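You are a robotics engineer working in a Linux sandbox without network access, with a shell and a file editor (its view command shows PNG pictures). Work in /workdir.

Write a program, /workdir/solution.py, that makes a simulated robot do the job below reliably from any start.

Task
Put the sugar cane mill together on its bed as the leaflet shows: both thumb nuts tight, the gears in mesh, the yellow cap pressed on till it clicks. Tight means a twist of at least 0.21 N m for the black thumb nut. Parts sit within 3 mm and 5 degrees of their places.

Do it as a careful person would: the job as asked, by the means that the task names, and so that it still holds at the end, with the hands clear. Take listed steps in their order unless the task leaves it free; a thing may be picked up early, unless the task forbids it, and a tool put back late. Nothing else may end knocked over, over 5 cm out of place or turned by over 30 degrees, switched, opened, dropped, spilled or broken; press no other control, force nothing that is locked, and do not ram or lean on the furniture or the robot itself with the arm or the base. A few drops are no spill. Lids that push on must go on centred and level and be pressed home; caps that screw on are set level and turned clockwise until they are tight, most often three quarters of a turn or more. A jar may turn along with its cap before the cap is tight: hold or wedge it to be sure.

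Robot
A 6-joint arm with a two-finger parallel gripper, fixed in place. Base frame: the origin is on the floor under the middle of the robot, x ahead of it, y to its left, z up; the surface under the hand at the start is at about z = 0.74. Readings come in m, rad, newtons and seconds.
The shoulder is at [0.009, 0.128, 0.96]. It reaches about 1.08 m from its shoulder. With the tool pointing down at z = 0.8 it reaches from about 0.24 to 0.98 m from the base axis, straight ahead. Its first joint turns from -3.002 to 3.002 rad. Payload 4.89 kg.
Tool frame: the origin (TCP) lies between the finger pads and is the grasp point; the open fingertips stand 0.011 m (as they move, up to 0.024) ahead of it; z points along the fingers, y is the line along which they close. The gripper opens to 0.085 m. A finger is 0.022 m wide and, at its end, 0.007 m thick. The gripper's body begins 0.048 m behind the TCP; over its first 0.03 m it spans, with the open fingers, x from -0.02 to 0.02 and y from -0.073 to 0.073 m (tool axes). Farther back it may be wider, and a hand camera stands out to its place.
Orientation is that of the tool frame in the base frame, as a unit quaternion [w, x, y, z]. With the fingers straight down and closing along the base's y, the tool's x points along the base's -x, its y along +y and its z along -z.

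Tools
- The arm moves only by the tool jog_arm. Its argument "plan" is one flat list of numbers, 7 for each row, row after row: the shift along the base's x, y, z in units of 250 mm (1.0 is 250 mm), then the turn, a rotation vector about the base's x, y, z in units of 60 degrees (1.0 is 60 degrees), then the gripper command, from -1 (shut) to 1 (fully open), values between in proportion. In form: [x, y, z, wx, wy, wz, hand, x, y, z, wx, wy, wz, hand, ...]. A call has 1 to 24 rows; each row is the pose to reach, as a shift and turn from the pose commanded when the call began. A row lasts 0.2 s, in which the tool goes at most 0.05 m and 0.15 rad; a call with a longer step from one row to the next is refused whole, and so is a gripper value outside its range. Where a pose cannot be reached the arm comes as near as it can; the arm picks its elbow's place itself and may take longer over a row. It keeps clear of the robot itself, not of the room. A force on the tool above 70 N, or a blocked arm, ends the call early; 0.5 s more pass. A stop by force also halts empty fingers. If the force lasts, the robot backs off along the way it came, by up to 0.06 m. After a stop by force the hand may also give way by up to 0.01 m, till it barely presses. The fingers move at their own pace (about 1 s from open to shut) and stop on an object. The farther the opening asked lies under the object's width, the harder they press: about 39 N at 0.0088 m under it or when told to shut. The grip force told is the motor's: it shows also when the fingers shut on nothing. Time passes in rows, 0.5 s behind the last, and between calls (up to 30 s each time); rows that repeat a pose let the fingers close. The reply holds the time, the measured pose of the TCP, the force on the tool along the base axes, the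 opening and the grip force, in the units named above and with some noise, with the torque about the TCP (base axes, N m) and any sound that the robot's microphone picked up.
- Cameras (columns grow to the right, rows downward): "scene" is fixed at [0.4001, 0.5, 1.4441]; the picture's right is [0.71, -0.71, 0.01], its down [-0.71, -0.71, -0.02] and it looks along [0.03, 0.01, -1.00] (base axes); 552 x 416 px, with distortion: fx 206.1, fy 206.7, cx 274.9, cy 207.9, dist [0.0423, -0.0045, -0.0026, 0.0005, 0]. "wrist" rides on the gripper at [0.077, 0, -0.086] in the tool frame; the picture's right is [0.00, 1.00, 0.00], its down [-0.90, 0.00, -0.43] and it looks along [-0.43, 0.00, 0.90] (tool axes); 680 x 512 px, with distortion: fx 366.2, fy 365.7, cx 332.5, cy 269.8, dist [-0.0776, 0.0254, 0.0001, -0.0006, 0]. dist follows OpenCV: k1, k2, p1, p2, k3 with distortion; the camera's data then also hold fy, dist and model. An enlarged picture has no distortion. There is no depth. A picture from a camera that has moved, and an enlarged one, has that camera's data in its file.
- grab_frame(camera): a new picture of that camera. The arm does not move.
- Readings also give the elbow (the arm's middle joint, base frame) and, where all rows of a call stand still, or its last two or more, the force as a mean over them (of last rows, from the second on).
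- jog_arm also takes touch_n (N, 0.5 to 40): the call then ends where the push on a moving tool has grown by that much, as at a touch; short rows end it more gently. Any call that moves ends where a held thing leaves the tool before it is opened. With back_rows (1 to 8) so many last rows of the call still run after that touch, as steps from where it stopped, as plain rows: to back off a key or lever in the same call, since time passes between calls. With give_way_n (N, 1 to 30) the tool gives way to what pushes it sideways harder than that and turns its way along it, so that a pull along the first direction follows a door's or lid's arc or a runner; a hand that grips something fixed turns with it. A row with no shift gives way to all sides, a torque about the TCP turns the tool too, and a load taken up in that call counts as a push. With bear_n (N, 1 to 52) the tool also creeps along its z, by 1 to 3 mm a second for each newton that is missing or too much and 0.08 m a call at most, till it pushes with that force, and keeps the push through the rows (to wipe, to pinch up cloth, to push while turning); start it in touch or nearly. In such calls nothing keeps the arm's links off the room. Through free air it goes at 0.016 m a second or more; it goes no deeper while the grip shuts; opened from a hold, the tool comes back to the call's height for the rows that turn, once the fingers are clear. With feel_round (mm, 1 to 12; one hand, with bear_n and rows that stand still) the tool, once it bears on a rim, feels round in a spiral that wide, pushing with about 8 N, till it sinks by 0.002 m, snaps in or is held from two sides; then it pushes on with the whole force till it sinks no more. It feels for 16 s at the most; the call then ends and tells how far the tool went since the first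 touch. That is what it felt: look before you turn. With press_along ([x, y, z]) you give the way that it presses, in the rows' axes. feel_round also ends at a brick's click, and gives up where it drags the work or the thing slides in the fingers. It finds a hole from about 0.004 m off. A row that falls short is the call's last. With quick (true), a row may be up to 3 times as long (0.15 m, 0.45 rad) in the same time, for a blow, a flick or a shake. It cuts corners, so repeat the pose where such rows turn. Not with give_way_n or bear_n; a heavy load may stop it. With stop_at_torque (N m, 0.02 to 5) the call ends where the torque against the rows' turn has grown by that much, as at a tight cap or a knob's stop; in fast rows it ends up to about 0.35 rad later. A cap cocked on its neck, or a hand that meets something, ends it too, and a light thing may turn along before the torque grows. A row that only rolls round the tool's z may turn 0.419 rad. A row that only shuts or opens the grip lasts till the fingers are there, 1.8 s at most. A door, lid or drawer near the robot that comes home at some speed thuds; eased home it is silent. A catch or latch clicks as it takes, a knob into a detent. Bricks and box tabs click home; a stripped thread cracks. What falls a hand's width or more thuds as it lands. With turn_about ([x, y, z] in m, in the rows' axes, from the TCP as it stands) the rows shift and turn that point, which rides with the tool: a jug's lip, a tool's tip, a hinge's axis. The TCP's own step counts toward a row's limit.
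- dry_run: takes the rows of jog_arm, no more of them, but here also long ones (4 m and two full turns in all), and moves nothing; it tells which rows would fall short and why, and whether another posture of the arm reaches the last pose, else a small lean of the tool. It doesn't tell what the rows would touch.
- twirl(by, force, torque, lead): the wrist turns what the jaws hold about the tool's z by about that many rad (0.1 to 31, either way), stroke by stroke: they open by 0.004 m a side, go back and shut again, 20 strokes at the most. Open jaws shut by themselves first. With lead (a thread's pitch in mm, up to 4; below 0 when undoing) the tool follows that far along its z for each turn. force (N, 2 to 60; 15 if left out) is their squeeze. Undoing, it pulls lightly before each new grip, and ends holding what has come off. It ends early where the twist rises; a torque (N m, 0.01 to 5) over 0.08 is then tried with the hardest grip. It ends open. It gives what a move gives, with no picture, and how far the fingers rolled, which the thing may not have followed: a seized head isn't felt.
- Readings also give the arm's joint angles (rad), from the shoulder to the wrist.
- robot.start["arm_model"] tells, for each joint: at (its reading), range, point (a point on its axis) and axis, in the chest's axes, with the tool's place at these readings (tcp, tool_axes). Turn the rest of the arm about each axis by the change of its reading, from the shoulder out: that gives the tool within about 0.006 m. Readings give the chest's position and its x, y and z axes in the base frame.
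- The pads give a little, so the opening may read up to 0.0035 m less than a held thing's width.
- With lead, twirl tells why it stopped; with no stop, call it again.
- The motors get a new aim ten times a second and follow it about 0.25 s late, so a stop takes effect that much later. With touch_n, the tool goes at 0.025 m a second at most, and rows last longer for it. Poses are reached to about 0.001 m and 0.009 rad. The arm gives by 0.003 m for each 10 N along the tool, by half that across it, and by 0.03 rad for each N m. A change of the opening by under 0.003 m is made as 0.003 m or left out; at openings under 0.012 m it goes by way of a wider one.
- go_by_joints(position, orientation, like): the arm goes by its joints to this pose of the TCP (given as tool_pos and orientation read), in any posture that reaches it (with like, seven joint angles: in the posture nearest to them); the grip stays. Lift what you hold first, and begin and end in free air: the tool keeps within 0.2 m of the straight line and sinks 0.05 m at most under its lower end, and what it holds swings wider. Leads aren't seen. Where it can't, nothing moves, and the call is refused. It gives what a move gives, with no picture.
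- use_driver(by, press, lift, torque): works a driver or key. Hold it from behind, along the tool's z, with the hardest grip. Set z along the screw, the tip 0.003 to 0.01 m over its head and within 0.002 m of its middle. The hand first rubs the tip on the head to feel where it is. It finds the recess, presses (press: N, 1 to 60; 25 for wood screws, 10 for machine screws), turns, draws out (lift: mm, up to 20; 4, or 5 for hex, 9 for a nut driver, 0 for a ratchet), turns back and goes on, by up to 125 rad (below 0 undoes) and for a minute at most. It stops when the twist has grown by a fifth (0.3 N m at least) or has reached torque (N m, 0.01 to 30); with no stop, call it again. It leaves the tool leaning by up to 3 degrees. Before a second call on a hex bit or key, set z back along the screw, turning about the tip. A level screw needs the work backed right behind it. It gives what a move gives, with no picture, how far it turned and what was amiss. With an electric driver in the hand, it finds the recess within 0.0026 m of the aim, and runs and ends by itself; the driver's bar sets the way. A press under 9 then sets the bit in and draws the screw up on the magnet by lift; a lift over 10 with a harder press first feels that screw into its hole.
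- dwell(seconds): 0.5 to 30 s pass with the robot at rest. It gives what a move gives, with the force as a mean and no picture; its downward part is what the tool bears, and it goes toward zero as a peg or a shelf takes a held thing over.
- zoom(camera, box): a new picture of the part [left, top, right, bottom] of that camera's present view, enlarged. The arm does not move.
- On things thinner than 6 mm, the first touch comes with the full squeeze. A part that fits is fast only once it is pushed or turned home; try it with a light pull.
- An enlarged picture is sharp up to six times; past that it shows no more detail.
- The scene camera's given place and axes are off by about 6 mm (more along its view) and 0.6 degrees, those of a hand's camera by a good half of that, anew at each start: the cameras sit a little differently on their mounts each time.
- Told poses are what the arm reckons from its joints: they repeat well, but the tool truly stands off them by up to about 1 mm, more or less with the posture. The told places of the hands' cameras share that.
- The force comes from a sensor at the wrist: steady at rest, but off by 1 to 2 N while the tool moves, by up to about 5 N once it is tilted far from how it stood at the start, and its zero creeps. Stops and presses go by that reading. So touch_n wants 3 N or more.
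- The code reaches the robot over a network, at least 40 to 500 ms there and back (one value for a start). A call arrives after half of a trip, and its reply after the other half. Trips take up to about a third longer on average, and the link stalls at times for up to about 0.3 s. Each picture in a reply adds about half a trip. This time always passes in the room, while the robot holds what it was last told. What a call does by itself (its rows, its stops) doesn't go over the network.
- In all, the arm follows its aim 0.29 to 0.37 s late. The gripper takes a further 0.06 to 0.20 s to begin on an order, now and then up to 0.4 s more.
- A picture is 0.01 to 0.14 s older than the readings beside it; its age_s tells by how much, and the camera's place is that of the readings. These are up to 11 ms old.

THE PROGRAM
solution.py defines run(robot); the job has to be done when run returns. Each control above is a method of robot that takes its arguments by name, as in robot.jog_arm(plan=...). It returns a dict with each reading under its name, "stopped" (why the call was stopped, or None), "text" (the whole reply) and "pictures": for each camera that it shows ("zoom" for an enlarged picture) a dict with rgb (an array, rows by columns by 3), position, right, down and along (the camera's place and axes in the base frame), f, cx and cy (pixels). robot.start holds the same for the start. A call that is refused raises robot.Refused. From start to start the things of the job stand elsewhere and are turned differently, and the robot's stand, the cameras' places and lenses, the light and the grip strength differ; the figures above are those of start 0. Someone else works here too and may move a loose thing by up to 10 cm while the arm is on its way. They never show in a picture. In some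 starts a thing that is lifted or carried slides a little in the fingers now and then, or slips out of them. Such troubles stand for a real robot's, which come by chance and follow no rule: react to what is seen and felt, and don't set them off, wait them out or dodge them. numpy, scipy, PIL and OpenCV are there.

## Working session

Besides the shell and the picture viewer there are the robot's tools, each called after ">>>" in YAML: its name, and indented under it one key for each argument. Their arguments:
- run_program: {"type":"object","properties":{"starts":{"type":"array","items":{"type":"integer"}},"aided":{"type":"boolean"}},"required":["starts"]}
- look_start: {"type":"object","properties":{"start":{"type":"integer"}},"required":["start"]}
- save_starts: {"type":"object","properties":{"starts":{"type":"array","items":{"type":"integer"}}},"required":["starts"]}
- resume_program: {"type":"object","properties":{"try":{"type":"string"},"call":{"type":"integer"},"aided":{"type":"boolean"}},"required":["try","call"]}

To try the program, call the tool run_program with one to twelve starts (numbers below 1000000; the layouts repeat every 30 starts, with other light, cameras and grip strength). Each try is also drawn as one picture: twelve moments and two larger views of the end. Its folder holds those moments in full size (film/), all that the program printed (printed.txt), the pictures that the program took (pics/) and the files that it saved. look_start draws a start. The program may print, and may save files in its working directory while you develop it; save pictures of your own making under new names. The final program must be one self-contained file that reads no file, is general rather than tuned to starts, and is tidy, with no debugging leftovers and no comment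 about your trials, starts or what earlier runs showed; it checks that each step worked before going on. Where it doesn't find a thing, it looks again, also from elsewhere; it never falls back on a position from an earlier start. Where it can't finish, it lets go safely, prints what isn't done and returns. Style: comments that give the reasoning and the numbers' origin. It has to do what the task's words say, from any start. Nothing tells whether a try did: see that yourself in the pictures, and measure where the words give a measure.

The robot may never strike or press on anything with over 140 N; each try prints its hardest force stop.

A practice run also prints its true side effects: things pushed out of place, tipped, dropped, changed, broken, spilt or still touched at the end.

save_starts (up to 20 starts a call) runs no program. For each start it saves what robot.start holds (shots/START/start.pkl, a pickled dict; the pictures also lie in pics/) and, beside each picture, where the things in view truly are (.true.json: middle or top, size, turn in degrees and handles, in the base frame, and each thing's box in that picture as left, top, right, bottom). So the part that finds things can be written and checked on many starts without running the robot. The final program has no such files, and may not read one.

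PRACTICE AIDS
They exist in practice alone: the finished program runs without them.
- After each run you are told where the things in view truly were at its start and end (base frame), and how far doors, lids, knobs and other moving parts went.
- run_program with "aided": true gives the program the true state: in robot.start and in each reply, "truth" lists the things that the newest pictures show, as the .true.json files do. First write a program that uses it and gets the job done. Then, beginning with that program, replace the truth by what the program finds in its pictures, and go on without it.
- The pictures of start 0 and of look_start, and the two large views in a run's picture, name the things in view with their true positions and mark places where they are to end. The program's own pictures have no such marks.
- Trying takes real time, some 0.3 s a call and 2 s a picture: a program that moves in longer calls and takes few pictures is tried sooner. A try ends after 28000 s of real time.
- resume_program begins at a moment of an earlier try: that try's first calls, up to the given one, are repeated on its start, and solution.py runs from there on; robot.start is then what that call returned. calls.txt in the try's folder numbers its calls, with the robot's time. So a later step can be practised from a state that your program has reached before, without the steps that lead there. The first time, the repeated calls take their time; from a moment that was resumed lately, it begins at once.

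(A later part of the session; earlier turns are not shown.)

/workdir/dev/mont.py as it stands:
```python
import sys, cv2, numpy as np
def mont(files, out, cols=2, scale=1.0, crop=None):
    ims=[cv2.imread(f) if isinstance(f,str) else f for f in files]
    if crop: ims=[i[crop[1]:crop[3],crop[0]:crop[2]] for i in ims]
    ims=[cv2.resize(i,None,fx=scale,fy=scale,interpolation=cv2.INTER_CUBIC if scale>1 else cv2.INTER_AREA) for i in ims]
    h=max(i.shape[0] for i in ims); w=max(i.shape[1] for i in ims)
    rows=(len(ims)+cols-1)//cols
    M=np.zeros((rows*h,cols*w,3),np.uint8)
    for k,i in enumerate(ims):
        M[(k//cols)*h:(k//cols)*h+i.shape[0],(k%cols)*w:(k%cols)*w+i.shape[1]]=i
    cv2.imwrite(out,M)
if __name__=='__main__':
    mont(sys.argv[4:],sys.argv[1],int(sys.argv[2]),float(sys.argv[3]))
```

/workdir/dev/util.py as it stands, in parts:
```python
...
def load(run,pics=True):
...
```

```bash
cd /workdir; grep -v "confirm" runs/013_start16/trace.txt | cut -c1-190 | grep -v "check ->\|inspect\|go_at" | head -230
```

```text
[  18     36] take_stock 
[  18     36] survey 
[  44    114]    take_stock -> []
[  44    114]    set_up -> (array([ 1.45, -2.38, -2.59,  0.12,  0.15, -0.08]), array([ 472.69, -616.47,  774.29,   -0.  ,   -0.  , -135.06]))
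[  47    119] make_way <strainer [ -27. -106.  -23.] tilt 0> 0.0015 
[  49    119] make_way <strainer [ -27. -106.  -23.] tilt 0> 0.0015 
[  49    119] take <strainer at [ -27. -106.  -23.] worth 0.7 lean 0 w 38 open 45 slide 0 lifts True goal_up True> 
[  55    136]    grip -> (37.2, 20.5, array([-0.1,  0.1,  0.2, -0.1,  0.1, -0.1]))
[  58    139]       in hand 0.85 [-0.  -0.   0.1 -0.1 -0.2  0. ]
[  60    143]    carry_over -> [-0.2  0.5  4.3  0.   0.1 -0. ]
[  61    147]       touch after 15.7 of 18.8 at 3 N
[  61    147]    lower -> (True, array([ 0. , -0.3,  0.6,  0. ,  0.1, -0. ]))
[  65    152]       on_place strainer 0.91 [ 0.2  0.6  0.   0.2 -0.1 -0. ]
[  68    155] take <bush at [-166. -117.  -24.] worth 6.0 lean 0 w 28 open 40 slide 0 lifts True goal_up True> 
[  74    165]    grip -> (28.1, 23.2, array([-0.1,  0.4,  0.6, -0.1, -0.2, -0.4]))
[  77    169]       in hand 0.9 [-0.  -0.   0.6  0.  -1.8 -0. ]
[  79    173]    carry_over -> [-0.9 -0.5  3.7  0.4 -0.2 -0. ]
[  80    176]       touch after 6.3 of 18.2 at 3 N
[  81    178]    lower -> (True, array([ 0.1, -0.2, -0.9,  0.4, -0.3,  0. ]))
[  85    184]       on_place bush 0.93 [ 0.3 -0.5  0.3  0.3  0.  -0. ]
[  88    190] take <bush at [-401. -174.  -24.] worth 6.0 lean 0 w 28 open 40 slide 0 lifts True goal_up True> 
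[  94    200]    grip -> (27.7, 21.8, array([ 0.7, -0.4,  0.1, -0.4,  0. ,  0.1]))
[  98    208]       in hand 0.87 [-0.1  0.   0.7  0.  -1.7 -0. ]
[ 100    212]    carry_over -> [ 0.3 -0.2  4.1 -0.1  0.  -0.1]
[ 101    216]       touch after 16.8 of 18.6 at 3 N
[ 101    216]    lower -> (True, array([ 0.7,  0.3, -0.7, -0.1,  0. , -0.1]))
[ 105    221]       on_place bush 0.92 [-0.4 -0.1  0.6  0.1 -0.3 -0. ]
[ 108    227] take <bush at [-513.  103.  -24.] worth 6.0 lean 0 w 28 open 40 slide 0 lifts True goal_up True> 
[ 114    237]    grip -> (27.7, 21.4, array([-0.1,  0.2, -0.3, -0.1, -0.1, -0.3]))
[ 118    247]       in hand 0.87 [-0.1 -0.   0.7 -0.  -1.8  0. ]
[ 120    251]    carry_over -> [-0.1 -0.1  3.8  0.2 -0.2  0.2]
[ 121    254]       touch after 6.8 of 18.3 at 3 N
[ 122    256]    lower -> (True, array([ 0.4,  0.4, -0.9,  0.2, -0.2,  0.2]))
[ 126    261]       on_place bush 0.91 [-0.6  0.   0.4  0.2 -0.3 -0. ]
[ 131    271] make_way <king roller [-304.  186.  -12.] tilt 90> 0.0015 
[ 131    271] take <king roller at [-304.  186.  -12.] worth 4.1 lean 18 w 46 open 58 slide 0 lifts True goal_up False> 
[ 137    285]    grip -> (45.6, 22.5, array([ 0.2, -0.1, -0.3,  0.1,  0.1,  0. ]))
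[ 138    285] put_down [-513.  -90.  -11.] 
[ 141    294]       in hand 0.66 [-0.   0.   0.1  0.1 -0.  -0.1]
[ 143    297]    carry_over -> [-4.   1.8  0.1  0.3 -0.1  0.2]
[ 144    299]       touch after 3.9 of 12.0 at 3.0 N
[ 153    318] make_way <king roller [-461. -133.  -11.] tilt 90> 0.0015 
[ 153    318] take <king roller at [-461. -133.  -11.] worth 2.6 lean 50 w 46 open 58 slide 0 lifts True goal_up True> 
[ 160    339]    grip -> (45.2, 21.9, array([-0.7, -0.3,  1. ,  0. , -0.1, -0. ]))
[ 161    339] put_down [-461. -130.  -34.] 
[ 164    348]       in hand 0.75 [-2.8 -0.1  5.6 -0.1  6.2  0. ]
[ 166    352]    carry_over -> [-0.2  0.1  4.5  0.   0.1 -0. ]
[ 167    355]       touch after 6.6 of 12.0 at 3.0 N
[ 175    368] take_stock [-461. -130.   30.] 
[ 186    405]    take_stock -> []
[ 191    413] make_way <king roller [-431. -182.  -11.] tilt 90> 0.0015 
[ 191    413] take <king roller at [-431. -182.  -11.] worth 2.6 lean 40 w 46 open 58 slide 0 lifts True goal_up True> 
[ 198    430]    grip -> (45.2, 20.5, array([ 0. , -0.6,  0. , -0.2, -0.1,  0.3]))
[ 199    430] put_down [-436. -180.  -34.] 
[ 201    436]       in hand 0.63 [ 0.4 -0.1 -1.   0.1 -2.3 -0.1]
[ 203    440]    carry_over -> [ 0.2  0.2  3.5  0.2 -0.   0.3]
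[ 204    441]       touch after 2.5 of 12.0 at 3.0 N
[ 211    452]       square 0.56 [ 0.6  0.6 -0.  -0.   0.   2. ]
[ 211    452] take <king roller at [-434. -184.   33.] worth 6.0 lean 0 w 8 open 20 slide 0 lifts True goal_up True> 
[ 217    466]    grip -> (8.4, 25.0, array([ 0.2,  0.1, -0. ,  0.1,  0.2,  0.2]))
[ 220    473]       in hand 0.63 [ 0.4 -0.  -0.4 -0.   0.2 -0. ]
[ 222    476]    carry_over -> [-0.3 -0.1  3.4 -0.1  0.2 -0.2]
[ 223    480]       touch after 18.4 of 21.9 at 3 N
[ 223    480]    lower -> (True, array([-0.5, -0.1,  1. , -0.1,  0.2, -0.2]))
[ 227    486]       on_place king roller 0.72 [ 0.2  0.6  0.9  0.7 -0.2  0.1]
[ 231    491]       square 0.65 [ 0.4 -0.1  0.   0.   0.   0. ]
[ 231    491] take <side roller at [-325.  -62.   18.] worth 5.8 lean 0 w 8 open 20 slide 0 lifts True goal_up True> 
[ 237    503]    grip -> (8.4, 24.4, array([ 0.3,  0.1,  0.4,  0.2,  0. , -0.2]))
[ 240    509]       in hand 0.74 [ 1.   0.  -1.3  0.1 -0.2  0. ]
[ 242    513]    carry_over -> [-0.5  0.3  4.3  0.2 -0.  -0.2]
[ 243    517]       touch after 18.6 of 22.8 at 3 N
[ 243    517]    lower -> (True, array([ 0.2,  0.4,  1.7,  0.2, -0. , -0. ]))
[ 247    523]       on_place side roller 0.79 [ 0.1  0.4  2.8 -0.  -0.2  0. ]
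[ 249    525]       on_place side roller 0.76 [-0.2 -0.5  3.8 -0.1 -0.3 -0.5]
[ 249    525] in_place side roller [<<run_path>.Grasp object at 0 0.003754651901882511 
[ 253    535]    grip -> (8.4, 24.4, array([-0.7,  0. , -0.5, -0.1,  0.1, -0.2]))
[ 255    537]       touch after 0.3 of 6.3 at 3 N
[ 256    538]       touch after 0.1 of 6.3 at 6 N
[ 258    557]       touch after 0.3 of 5.2 at 4 N
[ 258    557]    lower -> (True, array([ 1.3,  1.4,  2.7,  0.4, -0.1, -0.2]))
[ 262    563]       on_place side roller 0.81 [ 0.1  0.6  2.7  0.  -0.2  0.1]
[ 265    572]       on_place side roller 0.8 [ 1.1  0.3  3.4 -0.1  0.1 -1.8]
[ 265    572] in_place side roller [<<run_path>.Grasp object at 0 0.0034009884499818233 
[ 270    588]    grip -> (8.4, 25.3, array([ 0.5,  0.2,  0.2, -0.1,  0.1, -0.3]))
[ 272    589]       touch after 0.2 of 6.0 at 3 N
[ 273    591]       touch after 0.4 of 5.9 at 6 N
[ 275    610]       touch after 0.4 of 5.0 at 4 N
[ 275    610]    lower -> (True, array([-0.3,  1.3,  2.6, -0.1, -0.2,  0.2]))
[ 279    616]       on_place side roller 0.8 [-0.3  0.7  2.7 -0.  -0.2  0.5]
[ 281    618]       on_place side roller 0.79 [-0.7  1.   3.5  0.  -0.1 -0.6]
[ 281    618] in_place side roller [<<run_path>.Grasp object at 0 0.0035049640007770444 
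[ 285    627]    grip -> (8.4, 25.0, array([ 0.2,  0.1, -0.1,  0.1, -0.1,  0. ]))
[ 287    629]       touch after 0.2 of 6.0 at 3 N
[ 288    631]       touch after 0.1 of 5.9 at 6 N
[ 290    649]       touch after 0.5 of 4.9 at 4 N
[ 290    649]    lower -> (True, array([-0.4,  0.4,  2.5, -0.3, -0.4, -0.4]))
[ 294    655]       on_place side roller 0.79 [-1.   0.5  2.5  0.  -0.1  0.3]
[ 296    659]       on_place side roller 0.76 [-0.9 -0.7  2.6  0.  -0.  -0.9]
[ 296    659] in_place side roller [<<run_path>.Grasp object at 0 0.002585492865941341 
[ 300    671]    grip -> (8.4, 24.9, array([-0.4, -0.1, -0.1,  0. ,  0.4,  0.2]))
[ 302    672]       touch after 0.4 of 5.2 at 3 N
[ 302    672]    lower -> (True, array([ 0. ,  0.1,  2.5, -0. ,  0. , -0.2]))
[ 306    678]       on_place side roller 0.8 [-0.8  0.2  2.7  0.  -0.2  0.1]
[ 308    684]       on_place side roller 0.75 [ 0.1 -0.9  2.2 -0.  -0.   0.4]
[ 313    692] make_way <side roller [-226.  172.   -1.] tilt 71> 0.0015 
[ 313    692] take <side roller at [-226.  172.   -1.] worth 5.8 lean 9 w 46 open 58 slide 0 lifts True goal_up False> 
[ 319    706]    grip -> (44.8, 19.9, array([ 0. , -0.5,  0.3, -0.3, -0.1, -0.2]))
[ 320    706] put_down [-371.  -67.  -11.] 
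[ 323    714]       in hand 0.62 [-0.   0.1  0.2  0.   0.1 -0. ]
[ 325    718]    carry_over -> [-4.3 -1.2  0.5 -0.  -0.2  0.1]
[ 326    720]       touch after 3.4 of 12.0 at 3.0 N
[ 335    739] make_way <side roller [-336. -107.  -12.] tilt 90> 0.0015 
[ 335    739] take <side roller at [-336. -107.  -12.] worth 2.7 lean 50 w 46 open 58 slide 0 lifts True goal_up True> 
[ 342    760]    grip -> (45.2, 20.8, array([0.8, 0.2, 0.2, 0.3, 0.2, 0.2]))
[ 343    760] put_down [-336. -106.  -34.] 
[ 346    770]       in hand 0.78 [ 1.  -0.  -1.8 -0.1 -2.6  0. ]
[ 348    773]    carry_over -> [-0.2 -0.4  4.5  0.1  0.2  0.1]
[ 349    775]       touch after 3.2 of 12.0 at 3.0 N
[ 356    784]       square 0.74 [ 0.6 -0.   0.   0.  -0.  70. ]
[ 356    784] take <side roller at [-335. -107.   19.] worth 5.8 lean 0 w 8 open 20 slide 0 lifts True goal_up True> 
[ 362    796]    grip -> (8.4, 24.7, array([-0. , -0.1, -0.2,  0. ,  0.1, -0.4]))
[ 366    804]       in hand 0.73 [ 1.1  0.  -2.3 -0.   0.  -0. ]
[ 368    808]    carry_over -> [-0.2  0.6  4.1 -0.2 -0.1 -0.1]
[ 369    811]       touch after 17.0 of 22.6 at 3 N
[ 370    813]       touch after 0.2 of 5.6 at 6 N
[ 370    813]    lower -> (True, array([-0.2,  0.1,  3. , -0.2, -0.1, -0.1]))
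[ 374    819]       on_place side roller 0.75 [ 0.1  0.5  2.  -0.  -0.  -0.3]
[ 377    822] take <pillar at [-179.  -58.    1.] worth 6.0 lean 0 w 22 open 34 slide 0 lifts True goal_up True> 
[ 383    833]    grip -> (22.0, 21.8, array([ 0.6, -0.1, -0.1,  0.1,  0.4,  0. ]))
[ 386    837]       in hand 0.71 [ 0.  -0.   0.  -0.1  0.  -0. ]
[ 388    841]    carry_over -> [-0.2  0.4  4.3  0.1 -0.4  0. ]
[ 391    858]       touch after 103.7 of 106.8 at 3 N
[ 391    858]    lower -> (True, array([ 0.1,  0.5,  0.6,  0.1, -0.4,  0. ]))
[ 395    863]       on_place pillar 0.79 [-0.2 -1.2  1.8  0.1  0.2  0. ]
[ 398    867] take <pillar at [-222. -185.    1.] worth 6.0 lean 0 w 22 open 34 slide 0 lifts True goal_up True> 
[ 404    878]    grip -> (22.0, 22.5, array([-0. , -0.6,  0.1, -0.1, -0. ,  0.2]))
[ 407    883]       in hand 0.78 [ 0.1  0.  -0.1  0.   0.   0. ]
[ 409    887]    carry_over -> [ 0.5 -0.7  4.   0.2 -0.3 -0.2]
[ 412    903]       touch after 103.6 of 106.5 at 3 N
[ 412    903]    lower -> (True, array([ 0.7,  0. ,  0.4,  0.2, -0.3, -0.2]))
[ 416    909]       on_place pillar 0.73 [-0.3 -0.   1.3  0.  -0.4 -0. ]
[ 419    912] take <top plate at [ 51. 110. -29.] worth 5.4 lean 0 w 44 open 56 slide 25 lifts True goal_up True> 
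[ 425    925]    grip -> (44.1, 23.1, array([-0.1,  0.4, -0.2, -0.4,  0.1, -0.1]))
[ 429    931]       in hand 0.68 [ 0.2 -0.  -0.2  0.   0.2 -0. ]
[ 431    934]    carry_over -> [-0.4 -0.1  4.5 -0.1 -0.3 -0. ]
[ 433    945]       touch after 59.5 of 62.0 at 3 N
[ 433    945]    lower -> (True, array([-0.2,  0.2,  0. , -0.3,  0. , -0. ]))
[ 437    950]       on_place top plate 0.7 [ 0.3 -0.   0.6  0.1  0.1 -0. ]
[ 440    954] take <thumb nut at [304. -52. -27.] worth 6.0 lean 0 w 30 open 42 slide 0 lifts True goal_up True> 
[ 446    964]    grip -> (30.0, 23.0, array([ 0.3, -0.2,  0. , -0.2, -0.1, -0.1]))
[ 448    968]       ** jog_arm thud stopped in row 8: the held thing left the tool; the commanded pose is now the measured one
[ 448    968]   !! carry_over a move ended early: stopped in row 8: the held thing left the tool; the commanded pose is now the measured one
[ 450    971] take_stock [279. -48. 109.] {'fallen': True}
[ 460    994]    take_stock -> []
[ 462    994] take <thumb nut at [306. -50. -26.] worth 6.0 lean 0 w 30 open 42 slide 0 lifts True goal_up True> 
[ 468   1006]    grip -> (29.6, 21.9, array([ 0.2, -0.1, -0.1,  0.1, -0.2, -0.1]))
[ 472   1014]       in hand 0.81 [-0.4  0.   0.6 -0.  -0.5 -0. ]
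[ 474   1018]    carry_over -> [-0.4 -0.8  4.1 -0.2  0.2 -0.1]
[ 475   1020]       touch after 3.2 of 19.1 at 3 N
[ 476   1023]       touch after 12.6 of 15.9 at 6 N
[ 476   1023]    lower -> (True, array([ 0.4, -0.3,  8.3, -0.1,  0.1, -0.1]))
[ 479   1188]       ** twirl None the twist at the wrist rose to the torque asked for
[ 479   1188]    tighten -> (True, 2.1)
[ 483   1193]       on_place thumb nut 0.79 [-0.5 -0.3  1.   0.4  0.1  0. ]
[ 486   1198] take <thumb nut at [ 283. -189.  -27.] worth 6.0 lean 0 w 30 open 42 slide 0 lifts True goal_up True> 
[ 492   1209]    grip -> (29.3, 19.6, array([-0.1,  0.5,  1. ,  0. ,  0.1,  0. ]))
[ 495   1213]       in hand 0.79 [-0.1 -0.   0.1 -0.1 -0.1 -0. ]
[ 497   1217]    carry_over -> [-0.4  0.   4.6 -0.1 -0.   0.1]
[ 498   1221]       touch after 17.3 of 19.6 at 3 N
[ 498   1221]    lower -> (True, array([ 0.3, -0.2,  7.3, -0.1, -0. ,  0.2]))
[ 501   1383]       ** twirl None the twist at the wrist rose to the torque asked for
[ 501   1383]    tighten -> (True, -0.1)
[ 505   1389]       on_place thumb nut 0.79 [-0.2  0.1  0.4  0.7 -0.5  0. ]
[ 509   1392]       square 0.78 [0. 0. 0. 0. 0. 0.]
[ 509   1392] take <gear at [266.  54. -23.] worth 6.0 lean 0 w 24 open 36 slide 0 lifts True goal_up True> 
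[ 515   1402]    grip -> (23.9, 22.0, array([ 0.1, -0.2,  0.4,  0.5, -0.1, -0.3]))
[ 518   1408]       in hand 0.67 [-0.1 -0.1  0.1 -0.1  0.1 -0.1]
[ 520   1412]    carry_over -> [ 0.5  1.2  3.8  0.  -0.3  0. ]
[ 522   1420]       touch after 48.2 of 51.3 at 3 N
[ 522   1420]    lower -> (True, array([ 0.2,  0.2,  0.6,  0. , -0.3,  0. ]))
[ 526   1426]       on_place gear 0.79 [ 0.2 -0.4  1.5 -0.8 -0.2 -0.3]
[ 530   1431]       square 0.78 [0. 0. 0. 0. 0. 0.]
[ 530   1431] take <gear at [409. -38. -23.] worth 6.0 lean 0 w 24 open 36 slide 0 lifts True goal_up True> 
[ 536   1442]    grip -> (23.2, 20.5, array([-0.5, -0.3,  0.5, -0.2, -0.1, -0.1]))
[ 538   1445]       ** jog_arm None stopped in row 6: the held thing left the tool; the commanded pose is now the measured one
[ 538   1445]   !! carry_over a move ended early: stopped in row 6: the held thing left the tool; the commanded pose is now the measured one
[ 540   1449] take_stock [406. -38. 110.] {'fallen': True}
[ 549   1473]    take_stock -> []
[ 552   1473]       square 0.79 [ 0.  0.  0. -0.  0. 60.]
[ 552   1473] take <gear at [408. -38. -23.] worth 6.0 lean 0 w 24 open 36 slide 0 lifts True goal_up True> 
[ 558   1487]    grip -> (23.2, 21.5, array([ 0. ,  0.1,  0.1, -0.1,  0.2,  0.2]))
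[ 562   1496]       in hand 0.65 [-0.3  0.1  0.2  0.1  0.2 -0. ]
[ 564   1499]    carry_over -> [-0.2  0.4  4.2 -0.1  0.1 -0. ]
[ 565   1504]       touch after 25.2 of 27.7 at 3 N
[ 565   1504]    lower -> (True, array([-0.1, -0.4, -0. , -0.1,  0.1,  0.1]))
[ 569   1510]       on_place gear 0.8 [-0.2 -0.4  1.1 -0.6  0.1  0.2]
[ 573   1516]       square 0.77 [0. 0. 0. 0. 0. 0.]
[ 573   1516] take <gear at [ 382. -180.  -23.] worth 6.0 lean 0 w 24 open 36 slide 0 lifts True goal_up True> 
[ 579   1526]    grip -> (23.9, 23.3, array([ 0.2, -0.2, -0.2,  0. ,  0.2, -0.2]))
[ 581   1528]       ** jog_arm None stopped in row 5: the held thing left the tool; the commanded pose is now the measured one
[ 581   1528]   !! carry_over a move ended early: stopped in row 5: the held thing left the tool; the commanded pose is now the measured one
[ 583   1532] take_stock [ 381. -181.   61.] {'fallen': True}
[ 593   1557]    take_stock -> []
[ 596   1557]       square 0.78 [-0.4  0.1  0.   0.   0.   0. ]
[ 596   1557] take <gear at [ 383. -180.  -23.] worth 6.0 lean 0 w 24 open 36 slide 0 lifts True goal_up True> 
[ 602   1571]    grip -> (23.9, 22.3, array([-0.7,  0.2, -0. , -0.2,  0. ,  0.2]))
[ 605   1577]       in hand 0.64 [ 0.1  0.  -0.2  0.1  0.1  0. ]
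[ 607   1581]    carry_over -> [-0.1  0.6  4.1 -0.   0.1  0.4]
[ 608   1585]       touch after 24.8 of 27.6 at 3 N
[ 608   1585]    lower -> (True, array([-0.3,  0. ,  0.3, -0. ,  0. ,  0.4]))
[ 612   1591]       on_place gear 0.8 [-0.  -0.8  1.1 -0.8  0.2  0.7]
[ 615   1595] take <crank at [ -69. -204.   -5.] worth 5.6 lean 0 w 16 open 28 slide 0 lifts True goal_up True> 
[ 621   1608]    grip -> (16.0, 22.2, array([-0.4, -0.3,  0. ,  0. , -0.2,  0.2]))
[ 625   1617]       in hand 0.65 [ 0.2  0.1 -0.2 -0.   1.4  0. ]
[ 627   1621]    carry_over -> [ 0.2  0.6  3.7  0.1  0.3 -0.1]
[ 628   1625]       touch after 26.4 of 29.2 at 3 N
[ 628   1625]    lower -> (True, array([-0.4,  0.3,  0.3,  0.2,  0.4, -0.1]))
[ 632   1631]       on_place crank 0.68 [-0.5  0.2  2.9  0.4  2.1 -0. ]
[ 634   1637]       on_place crank 0.68 [ 0.   1.3 -2.5 -0.5  0.4 -0.6]
[ 634   1637] in_place crank [<<run_path>.Grasp object at 0 -0.00249829041062144 
[ 638   1649]    grip -> (16.0, 21.0, array([0.1, 0.2, 0.1, 0.4, 0.3, 0.3]))
[ 640   1650]    lower -> (True, array([ 0. , -0. , -2.5, -0.4,  0. , -0.3]))
[ 644   1656]       on_place crank 0.69 [-0.8 -0.2  4.4  0.7  1.  -0.1]
[ 647   1664]       on_place crank 0.68 [ 0.2  0.4 -0.1  0.6 -0.2 -0.7]
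[ 650   1668] take <cap at [  74. -148.  -26.] worth 6.0 lean 0 w 22 open 34 slide 0 lifts True goal_up True> 
[ 656   1679]    grip -> (21.7, 22.3, array([-0.4,  0.4,  0.3, -0.2, -0. , -0.3]))
[ 659   1684]       in hand 0.68 [-0.   0.  -0.1  0.   0.3 -0. ]
[ 661   1687]    carry_over -> [-0.  -0.3  4.   0.4 -0.2  0.4]
[ 662   1690]       touch after 12.8 of 15.5 at 3 N
[ 662   1690]    lower -> (True, array([ 0.2,  0.1,  1.2,  0.4, -0.2,  0.4]))
```

View /workdir/runs/013_start16/film.png

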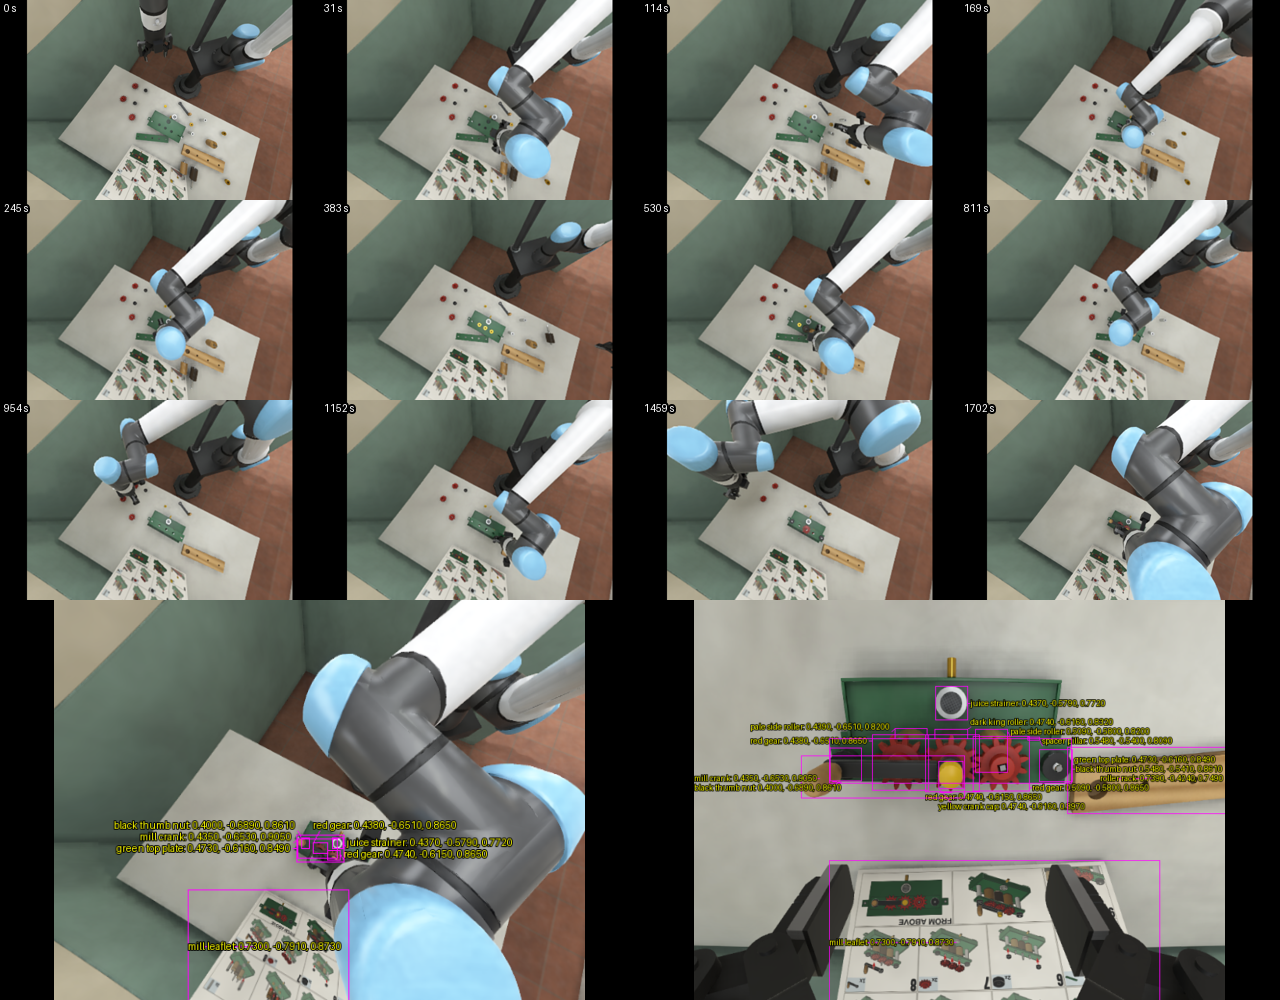

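```bash
cd /workdir; for s in 0 4 10; do echo "== $s"; sed -n '1,200p' runs/013_start$s/trace.txt | grep -A32 -m1 "set_up" | cut -c1-200 | tail -28; done; cat > dev/t_truth.py <<'EOF'
from util import *
run,name=sys.argv[1],sys.argv[2]; a,b=map(int,sys.argv[3:5])
L=load('/workdir/runs/'+run,False)
for i,(n,kw,d) in enumerate(L):
    if a<=i<=b:
        t=[t for t in d.get('truth') or [] if name in t['name']]
        print(i,n,d.get('time'),d.get('tool_pos'),d.get('force'),d.get('gripper_width'),[(x['centre'],x['tilt'],x['yaw']) for x in t] if n=='zoom' else '', d.get('stopped') and d['stopped'][:50] or '')
EOF
cd dev; python3 t_truth.py 013_start16 king 159 176;  python3 t_truth.py 013_start16 king 198 206
```

```text
== 0
[  41    119] make_way <crank [34. 85. -5.] tilt 0> 0.0015 
[  41    119] take <crank at [34. 85. -5.] worth 5.1 lean 0 w 16 open 28 slide 50 lifts True goal_up True> 
[  44    127]       confirm crank 0.78 [ 2.9 -0.5 -0.1  0.   0.   0.3]
[  47    133]    grip -> (16.0, 37.1, array([ 0.4,  0.1,  0.5,  0.2,  0.3, -0.2]))
[  49    135]       touch after 2.4 of 50.0 at 8 N
[  51    139]   !! take the crank would not slide free
[  51    139]   !! make_way the crank would not slide free
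[  51    139] inspect <side roller [-161.  -20.    7.] tilt 46> 
[  54    147]       confirm side roller 0.7 [0.4 0.1 0.  0.1 0.  1.8]
[  54    147]       confirm bush 0.81 [-0.5  0.3 -0.  -0.   0.   0. ]
[  57    152]       confirm side roller 0.71 [ 0.  -0.1 -0.4 -0.1 -0.  -0. ]
[  57    152]    check -> (True, '<side roller [-161.  -20.    7.] tilt 46>')
[  57    152] make_way <side roller [-161.  -20.    7.] tilt 46> 0.0015 
[  57    152] take <side roller at [-161.  -20.    7.] worth 4.5 lean 6 w 46 open 58 slide 0 lifts True goal_up True> 
[  60    158]       confirm side roller 0.68 [-0.2  0.1  0.7  0.   0.1 -0. ]
[  63    167]    grip -> (45.2, 32.1, array([-0.4,  0.2, -0.1,  0.1, -0.2,  0.4]))
[  64    167] put_down [-535. -180.  -34.] 
[  67    176]       in hand 0.63 [ 2.4  0.3  4.9  0.1 14.2 -0. ]
[  69    180]    carry_over -> [-0.1 -0.2  4.2  0.3 -0.2 -0.4]
[  70    183]       touch after 6.5 of 12.0 at 3.0 N
[  72    187] inspect <crank [35. 91. -5.] tilt 0> 
[  76    199]       confirm thumb nut 0.79 [ 0.3  0.   0.   0.  -0.  -0. ]
[  77    199]       confirm crank 0.8 [-3.1 -0.9 -0.  -0.   0.   0.1]
[  77    199]    check -> (True, '<crank [35. 88. -5.] tilt 0>')
[  77    199] make_way <crank [35. 88. -5.] tilt 0> 0.0015 
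[  77    199] take <crank at [35. 88. -5.] worth 5.1 lean 0 w 16 open 28 slide 50 lifts True goal_up True> 
[  80    208]       confirm crank 0.78 [ 1.3  0.8 -0.1  0.   0.  -0.1]
[  83    213]    grip -> (16.0, 38.6, array([0.1, 0.1, 0.1, 0.3, 0. , 0.2]))
== 4
[  47    124]    check -> (True, '<crank [-2. 32. -5.] tilt 0>')
[  47    124] make_way <crank [-2. 32. -5.] tilt 0> 0.0015 
[  47    124] take <crank at [-2. 32. -5.] worth -3.0 lean 30 w 22 open 34 slide 135 lifts False goal_up True> 
[  50    153]       confirm crank 0.31 [ 4.8  4.4 -0.   0.   0.  -2.3]
[  50    153]   !! take the crank is no longer where it was
[  50    153]   !! make_way the crank is no longer where it was
[  50    153] inspect <crank [-2. 32. -5.] tilt 0> 
[  53    160]       confirm cap 0.69 [-0.4  0.6 -0.1 -0.   0.  -0. ]
[  53    160]       confirm pillar 0.63 [-0.3 -0.   0.  -0.  -0.   0. ]
[  54    160]       confirm crank 0.62 [-0.2 -3.  -0.  -0.  -0.   1.6]
[  54    160]    check -> (True, '<crank [-1. 32. -5.] tilt 0>')
[  54    160] make_way <crank [-1. 32. -5.] tilt 0> 0.0015 
[  54    160] take <crank at [-1. 32. -5.] worth -3.0 lean 30 w 22 open 34 slide 135 lifts False goal_up True> 
[  57    189]       confirm crank 0.31 [ 4.8  3.8  0.   0.  -0.  -1.7]
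[  57    189]   !! take the crank is no longer where it was
[  57    189]   !! make_way the crank is no longer where it was
[  57    189] inspect <crank [-1. 32. -5.] tilt 0> 
[  60    197]       confirm gear 0.52 [ 0.1  0.2 -0.   0.   0.   0.3]
[  60    197]       confirm cap 0.69 [ 1.1 -0.3 -0.1 -0.   0.  -0. ]
[  60    197]       confirm thumb nut 0.71 [-0.1 -0.3 -0.   0.  -0.  -0. ]
[  60    197]       confirm pillar 0.44 [ 0.5  0.3  0.  -0.   0.  -0. ]
[  61    197]       confirm crank 0.6 [ 0.4  5.2 -0.   0.  -0.  -2.7]
[  61    197]    check -> (True, '<crank [-4. 31. -5.] tilt 0>')
[  61    197] make_way <crank [-4. 31. -5.] tilt 0> 0.0015 
[  61    197] take <crank at [-4. 31. -5.] worth -3.0 lean 30 w 22 open 34 slide 135 lifts False goal_up True> 
[  64    226]       confirm crank 0.33 [ 5.1  3.6  0.   0.  -0.  -1.9]
[  64    226]   !! take the crank is no longer where it was
[  64    226]   !! make_way the crank is no longer where it was
== 10
[  43    113] take <crank at [-2. 69. -5.] worth 4.1 lean 10 w 16 open 28 slide 65 lifts True goal_up True> 
[  47    126]       confirm crank 0.51 [-0.5  0.4 -0.1  0.   0.1 -0.3]
[  50    131]    grip -> (15.9, 25.7, array([-0.7, -0.3, -0.1,  0.2,  0.2,  0.1]))
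[  52    133]       touch after 3.4 of 65.0 at 8 N
[  54    136]   !! take the crank would not slide free
[  54    136]   !! make_way the crank would not slide free
[  54    136] inspect <crank [-1. 71. -5.] tilt 0> 
[  57    146]       confirm king roller 0.74 [-0.3 -0.2 -0.1  0.1 -0.   4.3]
[  58    146]       confirm crank 0.77 [ 0.1 -1.4 -0.1 -0.  -0.   0.3]
[  58    146]    check -> (True, '<crank [-0. 71. -5.] tilt 0>')
[  58    146] make_way <crank [-0. 71. -5.] tilt 0> 0.0015 
[  58    146] take <crank at [-0. 71. -5.] worth 4.3 lean 0 w 16 open 23 slide 60 lifts True goal_up True> 
[  61    155]       confirm crank 0.78 [ 1.9  1.5 -0.1 -0.   0.  -0.4]
[  64    160]    grip -> (15.9, 24.1, array([ 0. , -0.4, -0.4, -0.3, -0.3,  0.2]))
[  66    161]       touch after 2.6 of 60.0 at 8 N
[  68    165]   !! take the crank would not slide free
[  68    165]   !! make_way the crank would not slide free
[  68    165] inspect <crank [ 1. 75. -6.] tilt 1> 
[  71    171]       confirm king roller 0.71 [-0.   0.3  0.  -0.1 -0.  -3. ]
[  72    171]       confirm crank 0.78 [-2.  -0.2 -0.1 -0.1  0.   0.1]
[  72    171]    check -> (True, '<crank [-0. 74. -6.] tilt 0>')
[  72    171] make_way <crank [-0. 74. -6.] tilt 0> 0.0015 
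[  72    171] take <crank at [-0. 74. -6.] worth 4.3 lean 0 w 16 open 28 slide 55 lifts True goal_up True> 
[  75    179]       confirm crank 0.77 [ 1.6 -0.6 -0.1 -0.   0.   0.3]
[  78    184]    grip -> (15.9, 26.8, array([-0.2,  0.2, -0. ,  0. , -0.2,  0.1]))
[  80    185]       touch after 2.4 of 55.0 at 8 N
[  82    189]   !! take the crank would not slide free
[  82    189]   !! make_way the crank would not slide free
159 jog_arm 337.5 [0.7027, -0.1963, 0.7642] [-0.8, -0.1, -0.6] 0.0581  
160 jog_arm 339.2 [0.7026, -0.1963, 0.7642] [-0.9, -0.4, -0.2] 0.0452  
161 zoom None None None None [([0.706, -0.195, 0.763], 90, -83.0)] 
162 jog_arm 345.4 [0.7043, -0.1972, 0.8297] [-0.7, -0.1, -2.7] 0.0452  
163 jog_arm 348.3 [0.7047, -0.1972, 0.8257] [0.1, -0.1, -2.7] 0.0452  
164 zoom None None None None [([0.706, -0.197, 0.821], 0, 86.0)] 
165 jog_arm 350.8 [0.6991, -0.1959, 0.8178] [-0.1, -0.4, -3.2] 0.0452  
166 jog_arm 352.0 [0.6993, -0.1958, 0.8167] [-0.3, -0.1, -3.0] 0.0452  
167 jog_arm 354.6 [0.6999, -0.196, 0.8101] [-0.2, 0.0, -0.4] 0.0452  stopped in row 10: the force on the tool changed b
168 jog_arm 356.2 [0.6998, -0.196, 0.8101] [-0.4, 0.3, -0.6] 0.0578  
169 jog_arm 358.4 [0.6614, -0.1856, 0.8485] [0.2, -0.5, -0.8] 0.0578  
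170 jog_arm 361.3 [0.6654, -0.1863, 0.9714] [0.0, -0.6, -1.5] 0.0578  
171 jog_arm 363.1 [0.6654, -0.1864, 0.9714] [0.0, -0.4, -1.3] 0.0851  
172 zoom None None None None [([0.65, -0.182, 0.763], 90, 75.0)] 
173 zoom None None None None [([0.65, -0.182, 0.763], 90, 75.0)] 
174 jog_arm 368.2 [0.6886, -0.2377, 0.9712] [-0.2, -0.6, -1.3] 0.0851  
175 zoom None None None None [([0.65, -0.182, 0.763], 90, 75.0)] 
176 jog_arm 372.9 [0.6625, -0.1851, 1.008] [0.1, -0.3, -1.0] 0.0851  
198 jog_arm 430.1 [0.6472, -0.1824, 0.7675] [0.3, -0.2, -0.8] 0.0452  
199 zoom None None None None [([0.65, -0.183, 0.763], 90, 75.0)] 
200 jog_arm 435.9 [0.6583, -0.1824, 0.8248] [-0.6, -0.7, -2.8] 0.0452  
201 zoom None None None None [([0.654, -0.18, 0.821], 0, 72.0)] 
202 jog_arm 438.2 [0.6577, -0.1823, 0.8153] [-0.6, -0.4, -2.7] 0.0452  
203 jog_arm 439.5 [0.6574, -0.1821, 0.8126] [-0.4, -0.8, -2.9] 0.0452  
204 jog_arm 441.4 [0.6572, -0.1822, 0.8101] [-0.5, -0.6, -0.4] 0.0452  stopped in row 6: the force on the tool changed by
205 jog_arm 443.0 [0.6572, -0.1822, 0.8101] [-0.4, -0.7, -0.6] 0.0578  
206 jog_arm 445.2 [0.695, -0.2031, 0.8429] [-0.8, -0.6, -1.4] 0.0578  
```

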